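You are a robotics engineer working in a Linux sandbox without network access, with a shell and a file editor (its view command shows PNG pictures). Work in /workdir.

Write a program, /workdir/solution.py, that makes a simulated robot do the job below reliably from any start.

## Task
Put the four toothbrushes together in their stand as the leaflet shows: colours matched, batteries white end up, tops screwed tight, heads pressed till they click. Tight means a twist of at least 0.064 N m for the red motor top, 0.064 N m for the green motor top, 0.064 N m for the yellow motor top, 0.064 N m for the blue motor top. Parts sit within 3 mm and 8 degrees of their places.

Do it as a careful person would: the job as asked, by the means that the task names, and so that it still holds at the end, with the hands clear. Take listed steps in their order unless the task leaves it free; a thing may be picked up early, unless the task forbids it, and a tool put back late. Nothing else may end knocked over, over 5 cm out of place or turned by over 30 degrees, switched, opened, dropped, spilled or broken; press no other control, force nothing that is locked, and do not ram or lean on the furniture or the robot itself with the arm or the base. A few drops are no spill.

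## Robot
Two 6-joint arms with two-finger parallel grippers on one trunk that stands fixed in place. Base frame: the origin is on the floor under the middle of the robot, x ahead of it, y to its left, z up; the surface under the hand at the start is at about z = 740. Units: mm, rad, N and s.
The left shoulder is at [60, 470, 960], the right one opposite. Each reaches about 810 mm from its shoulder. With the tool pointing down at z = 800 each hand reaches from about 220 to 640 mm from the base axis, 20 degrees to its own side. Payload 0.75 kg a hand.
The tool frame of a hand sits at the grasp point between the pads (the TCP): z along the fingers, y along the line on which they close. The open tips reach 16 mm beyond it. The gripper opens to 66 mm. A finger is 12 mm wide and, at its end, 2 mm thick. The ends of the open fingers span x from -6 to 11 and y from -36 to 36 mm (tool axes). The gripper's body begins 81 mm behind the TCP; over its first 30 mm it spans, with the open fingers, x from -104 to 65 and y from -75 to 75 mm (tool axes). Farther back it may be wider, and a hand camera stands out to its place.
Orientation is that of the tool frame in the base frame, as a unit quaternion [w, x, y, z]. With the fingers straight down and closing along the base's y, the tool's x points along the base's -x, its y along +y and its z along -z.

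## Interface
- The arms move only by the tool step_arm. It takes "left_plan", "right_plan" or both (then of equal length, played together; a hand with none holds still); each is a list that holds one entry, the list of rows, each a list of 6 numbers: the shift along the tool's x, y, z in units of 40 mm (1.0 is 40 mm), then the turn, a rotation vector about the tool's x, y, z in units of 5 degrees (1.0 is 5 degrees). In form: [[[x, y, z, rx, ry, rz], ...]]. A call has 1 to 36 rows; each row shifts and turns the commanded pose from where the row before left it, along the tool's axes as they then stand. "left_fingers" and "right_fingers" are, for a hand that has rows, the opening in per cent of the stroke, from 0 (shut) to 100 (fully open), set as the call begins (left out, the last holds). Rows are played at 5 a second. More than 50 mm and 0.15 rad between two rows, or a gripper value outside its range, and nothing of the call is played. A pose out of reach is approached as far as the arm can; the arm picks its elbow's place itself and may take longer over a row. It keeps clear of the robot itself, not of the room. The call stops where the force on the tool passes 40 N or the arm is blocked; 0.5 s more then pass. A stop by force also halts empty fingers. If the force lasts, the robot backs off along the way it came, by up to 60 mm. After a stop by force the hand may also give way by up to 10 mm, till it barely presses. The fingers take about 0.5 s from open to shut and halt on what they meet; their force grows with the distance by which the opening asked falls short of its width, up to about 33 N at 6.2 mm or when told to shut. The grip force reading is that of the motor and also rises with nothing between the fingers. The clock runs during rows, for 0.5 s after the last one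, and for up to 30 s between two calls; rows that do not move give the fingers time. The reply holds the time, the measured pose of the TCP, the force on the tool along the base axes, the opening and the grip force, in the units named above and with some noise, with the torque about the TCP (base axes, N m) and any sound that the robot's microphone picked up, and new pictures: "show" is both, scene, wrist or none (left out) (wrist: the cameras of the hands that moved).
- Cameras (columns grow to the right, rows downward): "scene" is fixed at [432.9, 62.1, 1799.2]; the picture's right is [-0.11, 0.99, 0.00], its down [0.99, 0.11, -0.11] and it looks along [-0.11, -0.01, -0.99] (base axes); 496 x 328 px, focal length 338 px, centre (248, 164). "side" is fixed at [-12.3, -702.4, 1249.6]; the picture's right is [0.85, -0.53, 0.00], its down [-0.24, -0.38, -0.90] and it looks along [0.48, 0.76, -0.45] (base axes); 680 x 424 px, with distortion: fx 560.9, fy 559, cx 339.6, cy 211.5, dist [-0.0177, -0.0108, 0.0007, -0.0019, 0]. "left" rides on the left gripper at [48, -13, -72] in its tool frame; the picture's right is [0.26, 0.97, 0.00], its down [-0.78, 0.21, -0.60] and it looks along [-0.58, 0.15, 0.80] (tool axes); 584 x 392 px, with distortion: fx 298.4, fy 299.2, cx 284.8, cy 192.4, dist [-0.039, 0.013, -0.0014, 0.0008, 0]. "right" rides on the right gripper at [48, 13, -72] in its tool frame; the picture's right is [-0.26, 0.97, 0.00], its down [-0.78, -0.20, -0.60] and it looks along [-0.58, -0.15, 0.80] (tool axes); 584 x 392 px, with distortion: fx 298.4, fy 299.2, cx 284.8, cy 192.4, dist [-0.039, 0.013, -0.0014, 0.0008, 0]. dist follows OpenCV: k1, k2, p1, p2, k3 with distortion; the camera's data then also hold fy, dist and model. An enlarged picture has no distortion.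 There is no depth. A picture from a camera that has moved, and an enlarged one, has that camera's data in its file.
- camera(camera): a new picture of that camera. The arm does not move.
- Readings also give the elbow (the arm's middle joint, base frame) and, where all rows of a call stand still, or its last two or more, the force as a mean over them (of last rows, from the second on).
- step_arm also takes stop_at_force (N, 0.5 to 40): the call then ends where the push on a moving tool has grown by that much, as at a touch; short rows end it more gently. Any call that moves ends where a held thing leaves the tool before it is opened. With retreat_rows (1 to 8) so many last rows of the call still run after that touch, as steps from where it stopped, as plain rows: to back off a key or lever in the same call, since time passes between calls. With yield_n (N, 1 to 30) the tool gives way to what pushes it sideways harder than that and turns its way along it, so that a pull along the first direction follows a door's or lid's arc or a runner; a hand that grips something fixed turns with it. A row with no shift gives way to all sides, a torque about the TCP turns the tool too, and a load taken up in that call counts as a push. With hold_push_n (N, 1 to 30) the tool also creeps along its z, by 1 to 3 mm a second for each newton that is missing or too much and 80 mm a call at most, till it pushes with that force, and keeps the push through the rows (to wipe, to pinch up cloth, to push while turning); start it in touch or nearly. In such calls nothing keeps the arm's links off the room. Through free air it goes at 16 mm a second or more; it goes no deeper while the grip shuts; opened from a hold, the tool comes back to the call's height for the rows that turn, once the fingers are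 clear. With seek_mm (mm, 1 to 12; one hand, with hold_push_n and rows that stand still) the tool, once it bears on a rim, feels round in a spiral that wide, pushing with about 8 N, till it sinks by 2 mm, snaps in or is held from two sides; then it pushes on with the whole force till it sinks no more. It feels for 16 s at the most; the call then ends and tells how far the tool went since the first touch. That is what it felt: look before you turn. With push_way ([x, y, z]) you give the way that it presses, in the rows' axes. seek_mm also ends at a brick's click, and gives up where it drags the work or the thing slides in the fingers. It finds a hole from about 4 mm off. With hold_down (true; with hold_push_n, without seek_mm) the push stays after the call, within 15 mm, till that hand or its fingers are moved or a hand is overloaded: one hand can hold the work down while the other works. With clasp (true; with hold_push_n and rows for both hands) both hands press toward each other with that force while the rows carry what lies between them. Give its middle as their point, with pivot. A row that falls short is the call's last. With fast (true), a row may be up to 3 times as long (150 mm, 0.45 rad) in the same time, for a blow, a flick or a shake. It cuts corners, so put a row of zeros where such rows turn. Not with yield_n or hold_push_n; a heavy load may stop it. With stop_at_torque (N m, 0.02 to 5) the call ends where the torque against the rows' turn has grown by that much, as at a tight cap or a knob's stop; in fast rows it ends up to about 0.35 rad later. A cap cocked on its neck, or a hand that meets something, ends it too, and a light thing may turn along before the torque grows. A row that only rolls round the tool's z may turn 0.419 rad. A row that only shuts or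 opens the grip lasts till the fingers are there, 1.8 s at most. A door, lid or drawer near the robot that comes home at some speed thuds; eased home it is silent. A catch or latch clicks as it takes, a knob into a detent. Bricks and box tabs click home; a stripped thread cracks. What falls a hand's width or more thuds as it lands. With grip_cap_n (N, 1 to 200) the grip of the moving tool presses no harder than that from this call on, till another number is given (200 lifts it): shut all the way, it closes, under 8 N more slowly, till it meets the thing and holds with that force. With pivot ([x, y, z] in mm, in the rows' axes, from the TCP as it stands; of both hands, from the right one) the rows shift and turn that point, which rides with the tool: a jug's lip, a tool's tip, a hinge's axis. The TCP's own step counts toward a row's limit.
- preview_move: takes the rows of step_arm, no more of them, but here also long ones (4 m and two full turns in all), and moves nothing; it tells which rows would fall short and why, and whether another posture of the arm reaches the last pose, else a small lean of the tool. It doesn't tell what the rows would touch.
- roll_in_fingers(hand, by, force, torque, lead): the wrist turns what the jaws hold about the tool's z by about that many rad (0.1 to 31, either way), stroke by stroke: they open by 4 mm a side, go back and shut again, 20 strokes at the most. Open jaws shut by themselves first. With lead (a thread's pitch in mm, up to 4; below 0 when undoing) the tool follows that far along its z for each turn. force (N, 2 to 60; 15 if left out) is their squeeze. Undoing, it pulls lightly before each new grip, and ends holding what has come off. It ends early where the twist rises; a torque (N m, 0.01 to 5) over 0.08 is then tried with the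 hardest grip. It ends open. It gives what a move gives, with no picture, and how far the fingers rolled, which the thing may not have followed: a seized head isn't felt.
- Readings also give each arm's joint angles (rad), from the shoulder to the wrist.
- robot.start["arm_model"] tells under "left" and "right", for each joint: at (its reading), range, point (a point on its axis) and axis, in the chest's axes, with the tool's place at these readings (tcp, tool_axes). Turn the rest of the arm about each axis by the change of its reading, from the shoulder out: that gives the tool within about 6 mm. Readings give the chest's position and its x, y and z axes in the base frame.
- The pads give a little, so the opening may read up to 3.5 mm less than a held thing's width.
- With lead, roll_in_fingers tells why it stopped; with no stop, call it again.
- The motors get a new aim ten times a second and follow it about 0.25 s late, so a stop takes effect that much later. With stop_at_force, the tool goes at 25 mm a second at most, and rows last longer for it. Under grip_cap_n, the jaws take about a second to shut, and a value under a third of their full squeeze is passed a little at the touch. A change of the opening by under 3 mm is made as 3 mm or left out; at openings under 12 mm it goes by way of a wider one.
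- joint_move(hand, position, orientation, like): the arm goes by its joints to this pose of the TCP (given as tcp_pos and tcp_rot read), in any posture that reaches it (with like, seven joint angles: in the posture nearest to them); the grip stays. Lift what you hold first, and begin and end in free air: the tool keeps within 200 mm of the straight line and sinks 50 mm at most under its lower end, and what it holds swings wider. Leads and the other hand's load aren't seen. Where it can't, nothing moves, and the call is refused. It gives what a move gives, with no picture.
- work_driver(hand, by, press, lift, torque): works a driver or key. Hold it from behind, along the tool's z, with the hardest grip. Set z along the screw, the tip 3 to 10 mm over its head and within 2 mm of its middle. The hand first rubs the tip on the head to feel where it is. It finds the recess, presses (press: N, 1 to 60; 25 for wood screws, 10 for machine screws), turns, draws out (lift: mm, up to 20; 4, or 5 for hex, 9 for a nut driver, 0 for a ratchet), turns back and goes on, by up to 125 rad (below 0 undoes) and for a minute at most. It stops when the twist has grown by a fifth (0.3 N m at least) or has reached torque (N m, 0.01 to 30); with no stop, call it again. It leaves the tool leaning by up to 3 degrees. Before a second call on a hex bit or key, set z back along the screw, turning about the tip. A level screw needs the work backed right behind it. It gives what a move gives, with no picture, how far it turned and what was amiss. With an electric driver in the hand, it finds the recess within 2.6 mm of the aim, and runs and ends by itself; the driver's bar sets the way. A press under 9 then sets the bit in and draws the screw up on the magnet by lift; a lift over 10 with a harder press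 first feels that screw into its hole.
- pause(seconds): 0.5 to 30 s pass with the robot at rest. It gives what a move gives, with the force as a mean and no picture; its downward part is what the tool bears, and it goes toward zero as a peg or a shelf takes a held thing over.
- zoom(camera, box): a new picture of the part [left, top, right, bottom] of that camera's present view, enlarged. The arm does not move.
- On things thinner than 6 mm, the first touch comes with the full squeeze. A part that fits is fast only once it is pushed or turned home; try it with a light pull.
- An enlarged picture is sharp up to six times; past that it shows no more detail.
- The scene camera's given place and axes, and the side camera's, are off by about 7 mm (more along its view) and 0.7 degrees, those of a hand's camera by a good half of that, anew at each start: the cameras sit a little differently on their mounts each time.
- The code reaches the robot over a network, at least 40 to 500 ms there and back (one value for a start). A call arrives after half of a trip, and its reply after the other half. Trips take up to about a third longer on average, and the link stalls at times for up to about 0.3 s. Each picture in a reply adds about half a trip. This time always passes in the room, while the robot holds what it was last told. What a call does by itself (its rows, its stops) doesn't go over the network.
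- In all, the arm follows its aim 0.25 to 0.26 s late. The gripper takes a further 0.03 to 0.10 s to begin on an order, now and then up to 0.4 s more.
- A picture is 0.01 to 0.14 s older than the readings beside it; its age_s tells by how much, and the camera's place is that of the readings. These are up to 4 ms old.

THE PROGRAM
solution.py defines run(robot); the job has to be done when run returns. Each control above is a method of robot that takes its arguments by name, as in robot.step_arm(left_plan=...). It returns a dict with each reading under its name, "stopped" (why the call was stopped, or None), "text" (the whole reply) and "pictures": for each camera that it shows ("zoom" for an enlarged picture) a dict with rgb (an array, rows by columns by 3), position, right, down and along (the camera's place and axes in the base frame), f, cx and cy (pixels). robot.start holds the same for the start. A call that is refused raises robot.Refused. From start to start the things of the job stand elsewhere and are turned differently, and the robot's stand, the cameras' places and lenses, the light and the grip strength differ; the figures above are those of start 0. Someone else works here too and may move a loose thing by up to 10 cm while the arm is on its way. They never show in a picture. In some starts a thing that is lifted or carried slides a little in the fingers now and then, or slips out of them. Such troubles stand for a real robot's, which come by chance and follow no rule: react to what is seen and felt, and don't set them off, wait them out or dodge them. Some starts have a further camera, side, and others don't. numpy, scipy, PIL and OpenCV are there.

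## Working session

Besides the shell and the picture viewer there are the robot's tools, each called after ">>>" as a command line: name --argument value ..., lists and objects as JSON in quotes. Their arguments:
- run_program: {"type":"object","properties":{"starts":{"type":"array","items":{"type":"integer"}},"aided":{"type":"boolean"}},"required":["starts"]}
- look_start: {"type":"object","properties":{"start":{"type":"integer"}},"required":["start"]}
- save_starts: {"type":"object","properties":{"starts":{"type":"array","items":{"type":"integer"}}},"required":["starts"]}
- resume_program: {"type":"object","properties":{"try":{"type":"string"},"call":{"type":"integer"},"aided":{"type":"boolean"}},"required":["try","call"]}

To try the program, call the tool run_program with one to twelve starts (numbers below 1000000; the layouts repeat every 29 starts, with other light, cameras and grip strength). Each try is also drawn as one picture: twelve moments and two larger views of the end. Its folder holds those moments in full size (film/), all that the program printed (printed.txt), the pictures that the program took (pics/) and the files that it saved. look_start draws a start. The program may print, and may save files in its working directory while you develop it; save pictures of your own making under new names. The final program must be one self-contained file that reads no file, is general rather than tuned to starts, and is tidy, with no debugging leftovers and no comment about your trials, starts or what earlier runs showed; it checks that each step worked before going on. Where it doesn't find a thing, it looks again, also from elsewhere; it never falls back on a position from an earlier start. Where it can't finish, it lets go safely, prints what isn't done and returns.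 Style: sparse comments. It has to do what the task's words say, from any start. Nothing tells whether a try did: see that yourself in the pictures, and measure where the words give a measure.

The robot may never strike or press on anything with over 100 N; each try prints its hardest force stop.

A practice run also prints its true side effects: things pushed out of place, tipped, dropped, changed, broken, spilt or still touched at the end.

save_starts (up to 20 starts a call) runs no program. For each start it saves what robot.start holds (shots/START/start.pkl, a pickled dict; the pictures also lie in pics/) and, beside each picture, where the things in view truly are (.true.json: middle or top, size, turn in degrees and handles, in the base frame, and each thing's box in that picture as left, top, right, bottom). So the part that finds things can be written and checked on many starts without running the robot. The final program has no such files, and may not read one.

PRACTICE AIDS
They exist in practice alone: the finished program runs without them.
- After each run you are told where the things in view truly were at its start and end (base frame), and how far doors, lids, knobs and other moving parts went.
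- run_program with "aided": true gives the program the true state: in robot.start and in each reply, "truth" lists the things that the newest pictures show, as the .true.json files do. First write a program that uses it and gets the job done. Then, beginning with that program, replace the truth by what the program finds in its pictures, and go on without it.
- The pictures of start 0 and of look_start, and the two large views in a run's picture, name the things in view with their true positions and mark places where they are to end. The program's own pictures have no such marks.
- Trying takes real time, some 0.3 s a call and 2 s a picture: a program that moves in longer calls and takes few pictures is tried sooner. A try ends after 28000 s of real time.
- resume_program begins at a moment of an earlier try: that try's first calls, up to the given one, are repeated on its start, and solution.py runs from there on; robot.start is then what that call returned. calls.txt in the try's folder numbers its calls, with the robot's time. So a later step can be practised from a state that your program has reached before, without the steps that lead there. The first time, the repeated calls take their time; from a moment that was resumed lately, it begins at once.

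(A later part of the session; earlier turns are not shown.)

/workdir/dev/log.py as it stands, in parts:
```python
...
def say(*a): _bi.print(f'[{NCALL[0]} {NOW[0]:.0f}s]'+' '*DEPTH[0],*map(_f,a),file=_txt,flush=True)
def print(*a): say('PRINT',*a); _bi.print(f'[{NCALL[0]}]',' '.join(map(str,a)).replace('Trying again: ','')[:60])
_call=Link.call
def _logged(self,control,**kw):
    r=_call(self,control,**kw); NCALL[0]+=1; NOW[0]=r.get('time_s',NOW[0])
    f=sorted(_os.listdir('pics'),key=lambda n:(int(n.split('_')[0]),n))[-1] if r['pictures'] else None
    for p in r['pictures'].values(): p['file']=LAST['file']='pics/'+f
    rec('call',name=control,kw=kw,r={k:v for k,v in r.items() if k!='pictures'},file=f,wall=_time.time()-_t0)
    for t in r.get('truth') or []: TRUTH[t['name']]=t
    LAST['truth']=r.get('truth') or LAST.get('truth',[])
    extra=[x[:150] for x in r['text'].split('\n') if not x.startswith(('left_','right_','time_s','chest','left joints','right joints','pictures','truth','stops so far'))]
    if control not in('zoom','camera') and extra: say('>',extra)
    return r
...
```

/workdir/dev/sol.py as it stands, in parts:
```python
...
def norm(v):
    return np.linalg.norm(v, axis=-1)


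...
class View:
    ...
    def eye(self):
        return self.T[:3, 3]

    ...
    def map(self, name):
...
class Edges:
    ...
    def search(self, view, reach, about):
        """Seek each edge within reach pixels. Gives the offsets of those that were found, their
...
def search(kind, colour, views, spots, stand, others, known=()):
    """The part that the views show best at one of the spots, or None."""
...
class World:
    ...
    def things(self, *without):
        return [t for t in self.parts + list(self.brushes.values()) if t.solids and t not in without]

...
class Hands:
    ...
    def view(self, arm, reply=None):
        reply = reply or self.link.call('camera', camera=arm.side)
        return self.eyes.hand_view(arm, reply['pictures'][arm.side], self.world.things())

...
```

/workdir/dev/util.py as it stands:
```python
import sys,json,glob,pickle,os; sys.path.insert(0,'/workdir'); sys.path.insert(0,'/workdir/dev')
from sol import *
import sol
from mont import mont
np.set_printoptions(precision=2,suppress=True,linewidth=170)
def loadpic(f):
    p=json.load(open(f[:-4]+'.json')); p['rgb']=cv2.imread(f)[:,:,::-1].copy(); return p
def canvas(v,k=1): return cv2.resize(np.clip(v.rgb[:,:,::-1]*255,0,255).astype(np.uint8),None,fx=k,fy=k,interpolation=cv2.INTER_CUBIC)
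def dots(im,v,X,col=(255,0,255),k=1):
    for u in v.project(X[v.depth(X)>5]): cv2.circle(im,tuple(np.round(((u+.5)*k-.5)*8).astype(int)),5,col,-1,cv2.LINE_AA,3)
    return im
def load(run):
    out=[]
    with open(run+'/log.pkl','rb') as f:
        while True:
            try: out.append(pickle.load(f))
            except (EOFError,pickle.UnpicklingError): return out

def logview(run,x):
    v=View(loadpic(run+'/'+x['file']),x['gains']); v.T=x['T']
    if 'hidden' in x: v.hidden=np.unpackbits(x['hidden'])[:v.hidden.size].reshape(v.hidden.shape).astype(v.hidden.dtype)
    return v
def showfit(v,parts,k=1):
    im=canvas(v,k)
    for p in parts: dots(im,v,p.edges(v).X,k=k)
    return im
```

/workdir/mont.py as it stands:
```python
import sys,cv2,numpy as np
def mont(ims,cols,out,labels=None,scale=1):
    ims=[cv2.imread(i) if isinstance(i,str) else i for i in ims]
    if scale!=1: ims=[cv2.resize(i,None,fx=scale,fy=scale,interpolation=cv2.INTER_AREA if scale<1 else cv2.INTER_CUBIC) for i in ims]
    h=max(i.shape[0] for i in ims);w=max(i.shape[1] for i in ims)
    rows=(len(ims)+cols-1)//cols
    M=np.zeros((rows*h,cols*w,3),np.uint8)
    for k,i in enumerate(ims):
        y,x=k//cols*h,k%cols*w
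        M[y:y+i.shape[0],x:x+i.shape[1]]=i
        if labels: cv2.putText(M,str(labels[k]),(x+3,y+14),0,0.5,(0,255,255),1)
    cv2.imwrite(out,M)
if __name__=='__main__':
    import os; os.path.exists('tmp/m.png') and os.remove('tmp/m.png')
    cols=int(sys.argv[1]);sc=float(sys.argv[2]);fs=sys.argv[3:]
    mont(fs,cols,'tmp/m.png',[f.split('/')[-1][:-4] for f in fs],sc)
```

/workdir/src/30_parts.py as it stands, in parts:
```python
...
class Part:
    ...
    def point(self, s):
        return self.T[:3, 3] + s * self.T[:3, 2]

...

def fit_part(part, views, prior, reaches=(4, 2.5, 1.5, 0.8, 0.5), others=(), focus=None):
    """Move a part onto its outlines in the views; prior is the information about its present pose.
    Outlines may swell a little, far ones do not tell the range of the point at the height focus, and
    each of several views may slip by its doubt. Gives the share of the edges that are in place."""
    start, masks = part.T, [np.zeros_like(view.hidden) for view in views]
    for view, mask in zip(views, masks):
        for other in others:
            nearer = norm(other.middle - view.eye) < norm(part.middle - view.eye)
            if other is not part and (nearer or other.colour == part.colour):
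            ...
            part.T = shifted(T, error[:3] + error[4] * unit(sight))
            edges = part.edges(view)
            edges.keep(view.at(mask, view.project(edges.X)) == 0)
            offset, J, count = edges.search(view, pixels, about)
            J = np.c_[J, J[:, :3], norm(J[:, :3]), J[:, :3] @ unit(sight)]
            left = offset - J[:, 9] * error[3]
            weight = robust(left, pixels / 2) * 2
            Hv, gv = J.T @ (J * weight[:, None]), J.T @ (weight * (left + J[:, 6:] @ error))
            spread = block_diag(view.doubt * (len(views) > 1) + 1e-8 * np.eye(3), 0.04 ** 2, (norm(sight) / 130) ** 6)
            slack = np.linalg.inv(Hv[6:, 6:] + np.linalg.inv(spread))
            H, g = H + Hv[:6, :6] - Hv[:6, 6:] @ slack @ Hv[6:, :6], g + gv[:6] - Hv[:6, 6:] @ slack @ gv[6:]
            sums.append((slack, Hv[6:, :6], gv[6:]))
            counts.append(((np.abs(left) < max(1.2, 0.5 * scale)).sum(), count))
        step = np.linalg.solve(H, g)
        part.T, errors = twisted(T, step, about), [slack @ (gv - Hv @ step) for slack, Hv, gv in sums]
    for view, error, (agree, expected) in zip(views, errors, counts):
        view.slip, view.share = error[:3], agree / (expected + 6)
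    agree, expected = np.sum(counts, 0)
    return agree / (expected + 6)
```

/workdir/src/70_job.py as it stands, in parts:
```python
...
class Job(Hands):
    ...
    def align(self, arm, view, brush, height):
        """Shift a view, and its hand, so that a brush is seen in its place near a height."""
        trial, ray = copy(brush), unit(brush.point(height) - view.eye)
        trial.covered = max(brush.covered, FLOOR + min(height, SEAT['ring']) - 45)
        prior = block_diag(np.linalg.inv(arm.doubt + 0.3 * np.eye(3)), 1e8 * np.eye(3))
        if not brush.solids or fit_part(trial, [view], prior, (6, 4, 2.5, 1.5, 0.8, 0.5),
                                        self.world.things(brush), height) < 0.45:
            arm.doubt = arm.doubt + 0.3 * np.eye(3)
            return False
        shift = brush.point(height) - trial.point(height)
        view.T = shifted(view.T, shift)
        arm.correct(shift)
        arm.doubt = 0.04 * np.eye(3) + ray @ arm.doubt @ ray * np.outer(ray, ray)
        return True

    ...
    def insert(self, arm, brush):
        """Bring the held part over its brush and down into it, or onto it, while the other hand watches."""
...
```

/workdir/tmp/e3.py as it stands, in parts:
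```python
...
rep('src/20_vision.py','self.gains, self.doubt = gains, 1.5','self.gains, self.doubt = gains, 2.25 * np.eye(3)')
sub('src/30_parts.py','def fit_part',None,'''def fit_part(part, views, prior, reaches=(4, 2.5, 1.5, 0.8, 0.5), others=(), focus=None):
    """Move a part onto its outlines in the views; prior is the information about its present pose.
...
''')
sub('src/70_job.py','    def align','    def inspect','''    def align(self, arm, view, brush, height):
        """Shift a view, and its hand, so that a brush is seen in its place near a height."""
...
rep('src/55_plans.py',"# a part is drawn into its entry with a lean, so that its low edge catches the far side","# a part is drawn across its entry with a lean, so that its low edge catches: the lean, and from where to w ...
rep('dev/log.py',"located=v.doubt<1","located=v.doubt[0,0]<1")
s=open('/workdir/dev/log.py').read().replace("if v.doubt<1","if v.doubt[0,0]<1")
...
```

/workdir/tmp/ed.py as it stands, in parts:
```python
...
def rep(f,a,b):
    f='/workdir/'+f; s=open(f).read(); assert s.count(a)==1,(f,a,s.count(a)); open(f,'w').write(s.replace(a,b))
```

```bash
cd /workdir && export OMP_NUM_THREADS=1 OPENBLAS_NUM_THREADS=1 && SHOW="174 184 194 215" python3 dev/replay.py 032_start112 2>&1 | tail -3; ./lv 032_start112 168 186 | cut -c1-190
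```

```text
('handle', True) 3 seen 3 searched 0
('top', False) 13 seen 13 searched 4 median [-0.7 -0.2  0.9 -0.7] p80 [13.2 26.7  3.1  0.9] max [14.7 27.8  5.1  1.3]
('top', True) 4 seen 4 searched 1 median [ 2.  -1.3 -0.2 -0.9] p80 [2.2 1.3 0.3 1.1] max [2.4 1.3 0.4 1.2]
[169 413s]    view 203_right innov [ 0.2 -0.2  0.5] nudge [ 0.2 -0.2  0.4]
[169 413s]   watch right from [ -23. -180.   34.]
[170 413s]   view 204_left unlocated
[170 413s]   align right [-0.8 -1.  -0.5] left [-0.5 -0.7  0. ] [0.73, 0.0]
[170 413s]   held True foot [0.1 1.3 0.5] turn [ 0.2  0.7 -0.1] [0.73, 0.77] TRUE [485.0, 103.0, 909.0] t2 y170.0 mid [478.2 106.1 908.7]
[170 413s]   draw way [-0.7 -0.7  0. ] lean 7.00
[174 416s]   align left [-0.8  2.2  0. ] right [-1.1  3.2  0.1] [0.4, 0.79]
[174 416s]   held True foot [ 1.4  1.  -0.8] turn [-0.3  0.2 -0.6] [0.75, 0.77] TRUE [489.0, 107.0, 894.0] t8 y170.0 mid [483.  113.5 893.2]
[176 419s]   settle [-0.7  0.1 -1.4] n 2 bend 1.49
[178 424s]   bear 2.50  moved [-3.5 -2.8 -2. ] foot [ 0.7 -0.8 79.1] F [-1.7, 2.6, 7.2] Tq [0.04, 0.07, 0.0]
[179 441s]    > ['the left tool went since the first touch: [-2.0, 1.8, -0.1]']
[179 441s]   bear 4 3 moved [-1.8  1.6 -0. ] foot [-0.7  0.9 79.1] F [6.6, -3.9, 6.3] Tq [0.11, -0.48, 0.17]
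[184 446s]   align left [ 7.7 -2.6 -1.7] right [ 0.1 -0.6 -0.3] [0.59, 0.76, 0.7]
[184 446s]   held True foot [-0.8  0.2  0.1] turn [ 0.3  0.5 -0.2] [0.74, 0.47] TRUE [485.0, 98.0, 894.0] t8 y169.0 mid [486.1 102.3 891.9]
[186 449s]   settle [0.8 0.3 0.1] n 2 bend 1.52
```

View /workdir/tmp/m.png

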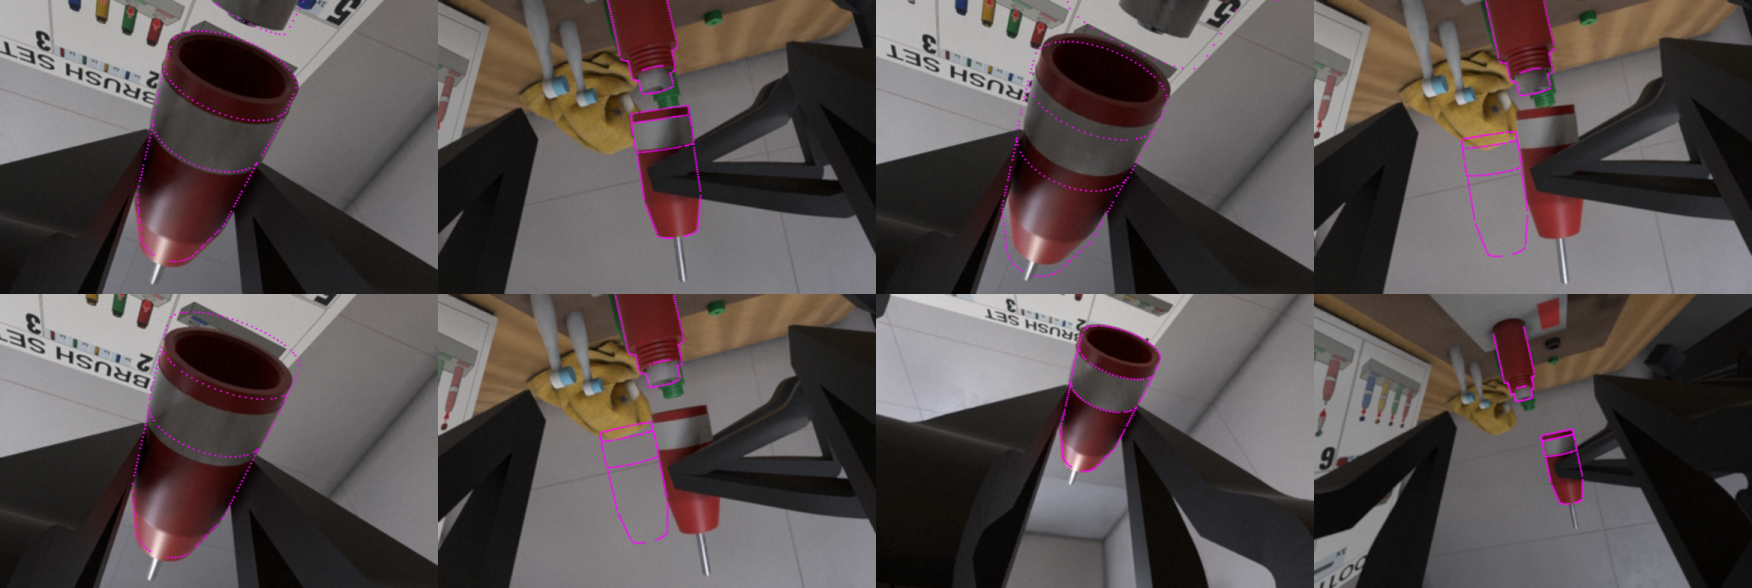

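```bash
cd /workdir && export OMP_NUM_THREADS=1 OPENBLAS_NUM_THREADS=1 && python3 - <<'E'
import sys; sys.path.insert(0,'tmp')
from ed import *
rep('src/30_parts.py',"others=(), focus=None):","others=(), focus=None, blind=0):")
rep('src/30_parts.py',"""            spread = block_diag(view.doubt * (len(views) > 1) + 1e-8 * np.eye(3), 0.04 ** 2, (norm(sight) / 130) ** 6)
""","""            spread = block_diag(view.doubt * (len(views) > 1) + 1e-8 * np.eye(3), 0.04 ** 2,
                                max((norm(sight) / 130) ** 3, blind) ** 2)
""")
rep('src/70_job.py',"""        if not brush.solids or fit_part(trial, [view], prior, (6, 4, 2.5, 1.5, 0.8, 0.5),
                                        self.world.things(brush), height) < 0.45:
            arm.doubt = arm.doubt + 0.3 * np.eye(3)
            return False
        shift = brush.point(height) - trial.point(height)
""","""        share = brush.solids and fit_part(trial, [view], prior, (6, 4, 2.5, 1.5, 0.8, 0.5),
                                          self.world.things(brush), height, blind=30)
        shift = brush.point(height) - trial.point(height)
        if not share or share < 0.45 or norm(shift) > 9:
            arm.doubt = arm.doubt + 0.3 * np.eye(3)
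            return False
""")
E
python3 build.py log.py >/dev/null; python3 dev/replay.py 032 top 2>&1 | grep -v "nan nan" | tail -70
```

```text
112 170 top F 1 [ 1.5 -1.3 -0.4 -1.2] [0.75, 0.0, 0.79] 3
112 174 top   1 [ 1.  -1.  -0.4 -0.8] [0.14, 0.76, 0.79] 3
112 184 top   1 [-2.2 -0.8 -0.4 -0.5] [0.47, 0.75, 0.77] 3
112 194 top   1 [-2.3  0.2 -0.6 -1.2] [0.0, 0.71, 0.71] 3
112 204 top   1 [-0.9 -1.   0.2 -0.4] [0.0, 0.71, 0.74] 3
112 210 top   1 [ 0.1 -0.2  0.2 -0.8] [0.57, 0.72, 0.75] 3
112 215 top F 1 [ 2.4 -1.2 -0.  -0.6] [0.86, 0.0, 0.79] 3
112 219 top   1 [ 1.3 -1.   0.3 -0.5] [0.16, 0.77, 0.78] 3
112 228 top   1 [ 1.  -0.3  0.2 -0.8] [0.26, 0.64, 0.78] 3
112 237 top   1 [ 1.  -0.2 -0.2 -1.1] [0.4, 0.59, 0.78] 3
112 246 top   1 [ 1.1 -0.2 -0.2 -0.9] [0.3, 0.68, 0.77] 3
112 251 top   1 [-1.7 -0.4  2.1  0.4] [0.8, 0.82, 0.71] 3
t30 250 top F 1 [ 1.3  0.2  0.2 -0.9] [0.52, 0.0, 0.77] 3
t30 254 top   1 [ 1.5  0.3 -0.9 -1.1] [0.6, 0.25, 0.78] 3
t30 262 top   1 [ 2.5  0.2 -0.6  0.6] [0.73, 0.35, 0.75] 3
t60 148 top F 1 [ 0.7 -0.5  0.6 -0.5] [0.79, 0.67, 0.77] 3
t60 152 top   1 [ 0.8 -0.3 -0.6  1.8] [0.48, 0.67, 0.85] 3
t60 161 top   1 [ 2.9 -0.8 -0.   3. ] [0.4, 0.89, 0.9] 3
t74 157 top F 1 [ 1.1 -1.5 -0.6 -0.1] [0.78, 0.0, 0.8] 3
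t74 161 top   1 [ 0.2 -1.   0.1 -1.1] [0.22, 0.71, 0.74] 3
t74 171 top   1 [ 1.3 -0.7  0.7 -0.3] [0.0, 0.75, 0.77] 3
t74 178 top   1 [-0.6  0.  -0.2  0.3] [0.81, 0.89, 0.78] 3
t90 153 top F 1 [ 0.2 -1.5  0.3 -0.8] [0.68, 0.0, 0.81] 3
t90 157 top   1 [ 0.  -1.2 -0.4 -1. ] [0.35, 0.62, 0.8] 3
t90 166 top   1 [-0.2 -1.1 -0.4 -1.5] [0.2, 0.65, 0.79] 3
t90 177 top   1 [ 3.8 -2.1  0.2 -1.5] [0.47, 0.62, 0.72] 3
t90 187 top   1 [ 5.  -0.8  0.6 -1.5] [0.41, 0.59, 0.81] 3
t90 196 top   1 [ 3.  -0.8 -0.6 -1.2] [0.38, 0.61, 0.82] 3
t90 221 top F 1 [ 0.2 -1.1 -0.1 -0.1] [0.72, 0.65, 0.76] 3
t90 225 top   1 [ 0.8 -1.5 -0.5 -0.3] [0.68, 0.63, 0.58, 0.64] 11
t90 235 top   1 [ 0.2 -1.2 -1.  -0.2] [0.65, 0.67, 0.71] 3
t90 245 top   1 [ 0.3 -0.8 -0.8 -0.5] [0.5, 0.65, 0.75] 3
t90 254 top   1 [-0.  -0.8 -0.7 -0.8] [0.0, 0.63, 0.78] 3
t90 264 top   1 [-0.6 -1.7 -1.1  0. ] [0.0, 0.63, 0.78] 3
t90 300 top F 1 [-0.2 -0.8  0.7  1.1] [0.72, 0.57, 0.77] 3
t90 304 top   1 [ 0.1 -0.3 -1.  -2.2] [0.59, 0.66, 0.62] 3
t90 313 top   1 [ 1.8  0.3 -0.3 -3.3] [0.52, 0.74, 0.64] 3
t90 325 top   1 [ 2.1 -0.3  0.5 -3. ] [0.6, 0.74, 0.63] 3
t90 334 top   1 [-0.3  0.3 -0.5 -3.2] [0.47, 0.71, 0.63] 3
t90 343 top   1 [ 0.  -0.8  0.2 -0.9] [0.47, 0.72, 0.64] 3
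t96 153 top F 1 [ 0.2 -1.1 -0.3 -1.3] [0.75, 0.39, 0.75] 3
t96 157 top   1 [ 0.1 -0.6 -0.1 -0.8] [0.09, 0.71, 0.85] 3
t96 162 top   1 [ 0.3 -1.5 -0.4  0.3] [0.87, 0.88, 0.78] 3
('battery', False) 53 seen 53 searched 6 median [-0.2 -0.1  0.3  0. ] p80 [1.1 0.5 0.7 0.8] max [3.8 1.1 2.2 5.4]
('battery', True) 40 seen 38 searched 7 median [-0.2 -0.2  0.5  0.3] p80 [1.2 0.7 1.  1.4] max [10.6  4.5  7.4 14.3]
('handle', False) 35 seen 35 searched 0
('handle', True) 36 seen 36 searched 2
('top', False) 80 seen 80 searched 1 median [ 0.3 -0.8 -0.3 -0.8] p80 [2.2 1.1 0.7 1.5] max [5.  2.1 2.1 3.3]
('top', True) 40 seen 40 searched 2 median [ 0.7 -1.1 -0.  -0.6] p80 [1.4 1.4 0.6 1.1] max [2.4 1.5 0.7 1.3]
```

```bash
cd /workdir && export OMP_NUM_THREADS=1 OPENBLAS_NUM_THREADS=1 && cp dev/sol.py tmp/solA.py && cat > tmp/var.sh <<'E'
#!/bin/bash
# usage: var.sh name 'sed-expr'
mkdir -p tmp/v$1 && sed "$2" tmp/solA.py > tmp/v$1/sol.py && cp dev/util.py tmp/v$1/ && sed "s#/workdir/dev'#/workdir/tmp/v$1'#" dev/replay.py > tmp/v$1/replay.py && sed -i "s#/workdir/dev'#/workdir/tmp/v$1'#" tmp/v$1/util.py && python3 tmp/v$1/replay.py 032 top battery > tmp/v$1/out.txt 2>&1
E
chmod +x tmp/var.sh; head -5 dev/util.py
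(tmp/var.sh A 's/share < 0.45 or norm(shift)/share < (0.56 if arm.held else 0.45) or norm(shift)/' &
tmp/var.sh B 's/share < 0.45 or norm(shift)/share < (9 if arm.held else 0.45) or norm(shift)/' & wait); for v in A B; do echo $v; tail -6 tmp/v$v/out.txt | grep -v handle; done; grep " bat " tmp/vA/out.txt | awk '{s=$0; gsub(/[\[\]]/," ",s); print s}' | python3 -c "
import sys,re
for l in sys.stdin:
    v=[float(x) for x in re.findall(r'-?\d+\.\d*',l)[:4]]
    if len(v)==4 and 'nan' not in l and (max(map(abs,v[:3]))>2 or re.search(r'bat [F ] 0',l)): print(l.rstrip())"
```

```text
import sys,json,glob,pickle,os; sys.path.insert(0,'/workdir'); sys.path.insert(0,'/workdir/dev')
from sol import *
import sol
from mont import mont
np.set_printoptions(precision=2,suppress=True,linewidth=170)
A
('battery', False) 53 seen 53 searched 5 median [-0.2 -0.1  0.3  0. ] p80 [1.1 0.5 0.6 0.8] max [4.1 1.1 1.5 5.1]
('battery', True) 40 seen 38 searched 7 median [-0.2 -0.2  0.5  0.3] p80 [1.2 0.7 1.  1.4] max [10.6  4.5  7.4 14.3]
('top', False) 80 seen 80 searched 1 median [ 0.6 -0.7 -0.3 -0.8] p80 [1.3 1.1 0.7 1.5] max [3.5 1.7 2.1 3.1]
('top', True) 40 seen 40 searched 2 median [ 0.7 -1.1 -0.  -0.6] p80 [1.4 1.4 0.6 1.1] max [2.4 1.5 0.7 1.3]
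B
('battery', False) 53 seen 53 searched 4 median [ 0.2 -0.1  0.4  0.1] p80 [1.4 0.5 0.8 0.9] max [3.8 1.1 1.4 5.1]
('battery', True) 40 seen 40 searched 7 median [-0.  -0.1  0.6  0.3] p80 [1.3 0.6 1.  1.1] max [3.4 1.4 1.9 3.5]
('top', False) 80 seen 80 searched 0 median [ 0.8 -0.7 -0.3 -0.8] p80 [1.3 1.  0.8 1.4] max [3.7 1.7 2.8 3.1]
('top', True) 40 seen 40 searched 2 median [ 0.7 -1.2 -0.  -0.6] p80 [1.4 1.4 0.6 1.1] max [2.4 1.5 0.7 1.3]
rt0 163 bat F 0   0.6 -0.7  1.1 -2.7   0.81, 0.76, 0.31, 0.26  11
rt0 216 bat F 1   3.3 -0.2  0.7 -2.7   0.69, 0.0, 0.75  3
t10 104 bat F 1   2.2 -0.1  0.7  1.8   0.75, 0.78, 0.67  3
t10 126 bat   1   2.1 -0.2  1.5  0.4   0.86, 0.9, 0.73  3
t10 137 bat F 0   10.6   4.5   7.4 -14.3   0.77, 0.84, 0.16, 0.27  11
t10 153 bat   1  -2.3 -0.5 -1.   0.    0.87, 0.83, 0.28, 0.28  11
t10 162 bat   1  -4.1  0.4 -1.5  5.1   0.88, 0.49, 0.93  3
t30 216 bat F 1  -2.4  0.3 -0.1  3.1   0.87, 0.75, 0.7  3
```

```bash
cd /workdir && export OMP_NUM_THREADS=1 OPENBLAS_NUM_THREADS=1 && python3 - <<'E'
import sys; sys.path.insert(0,'tmp')
from ed import *
rep('src/70_job.py',"if not share or share < 0.45 or norm(shift) > 9:","if not share or share < (0.56 if arm.held else 0.45) or norm(shift) > 9:")
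rep('dev/log.py',"""    r=_call(self,control,**kw); NCALL[0]+=1;""","""    if _time.time()-_t0>LIMIT[0] or NTRY[0]>LIMIT[1]: raise RuntimeError('dev limit')
    r=_call(self,control,**kw); NCALL[0]+=1;""")
rep('dev/log.py',"def print(*a): say('PRINT',*a);","LIMIT=(9500,9); NTRY=[0]\ndef print(*a): NTRY[0]+=1; say('PRINT',*a);")
E
rm -f tmp/resume.txt; python3 build.py log.py && python3 dev/names.py dev/sol.py; df -h /workdir | tail -1; du -sh runs; free -m | head -2
```

```text
unused globals ['angle']
unknown attrs ['BACK', 'CELL', 'CORNER', 'HALF', 'HIGH', 'Refused', 'SIZE', '_replace', 'arm', 'final', 'give', 'goal', 'poses', 'start', 'sweep']
long lines 3 lines 2103
/dev/vda        252G  5.0G   77G   7% /
3.4G	runs
               total        used        free      shared  buff/cache   available
Mem:            3984         397        2789          13        1024        3587
```

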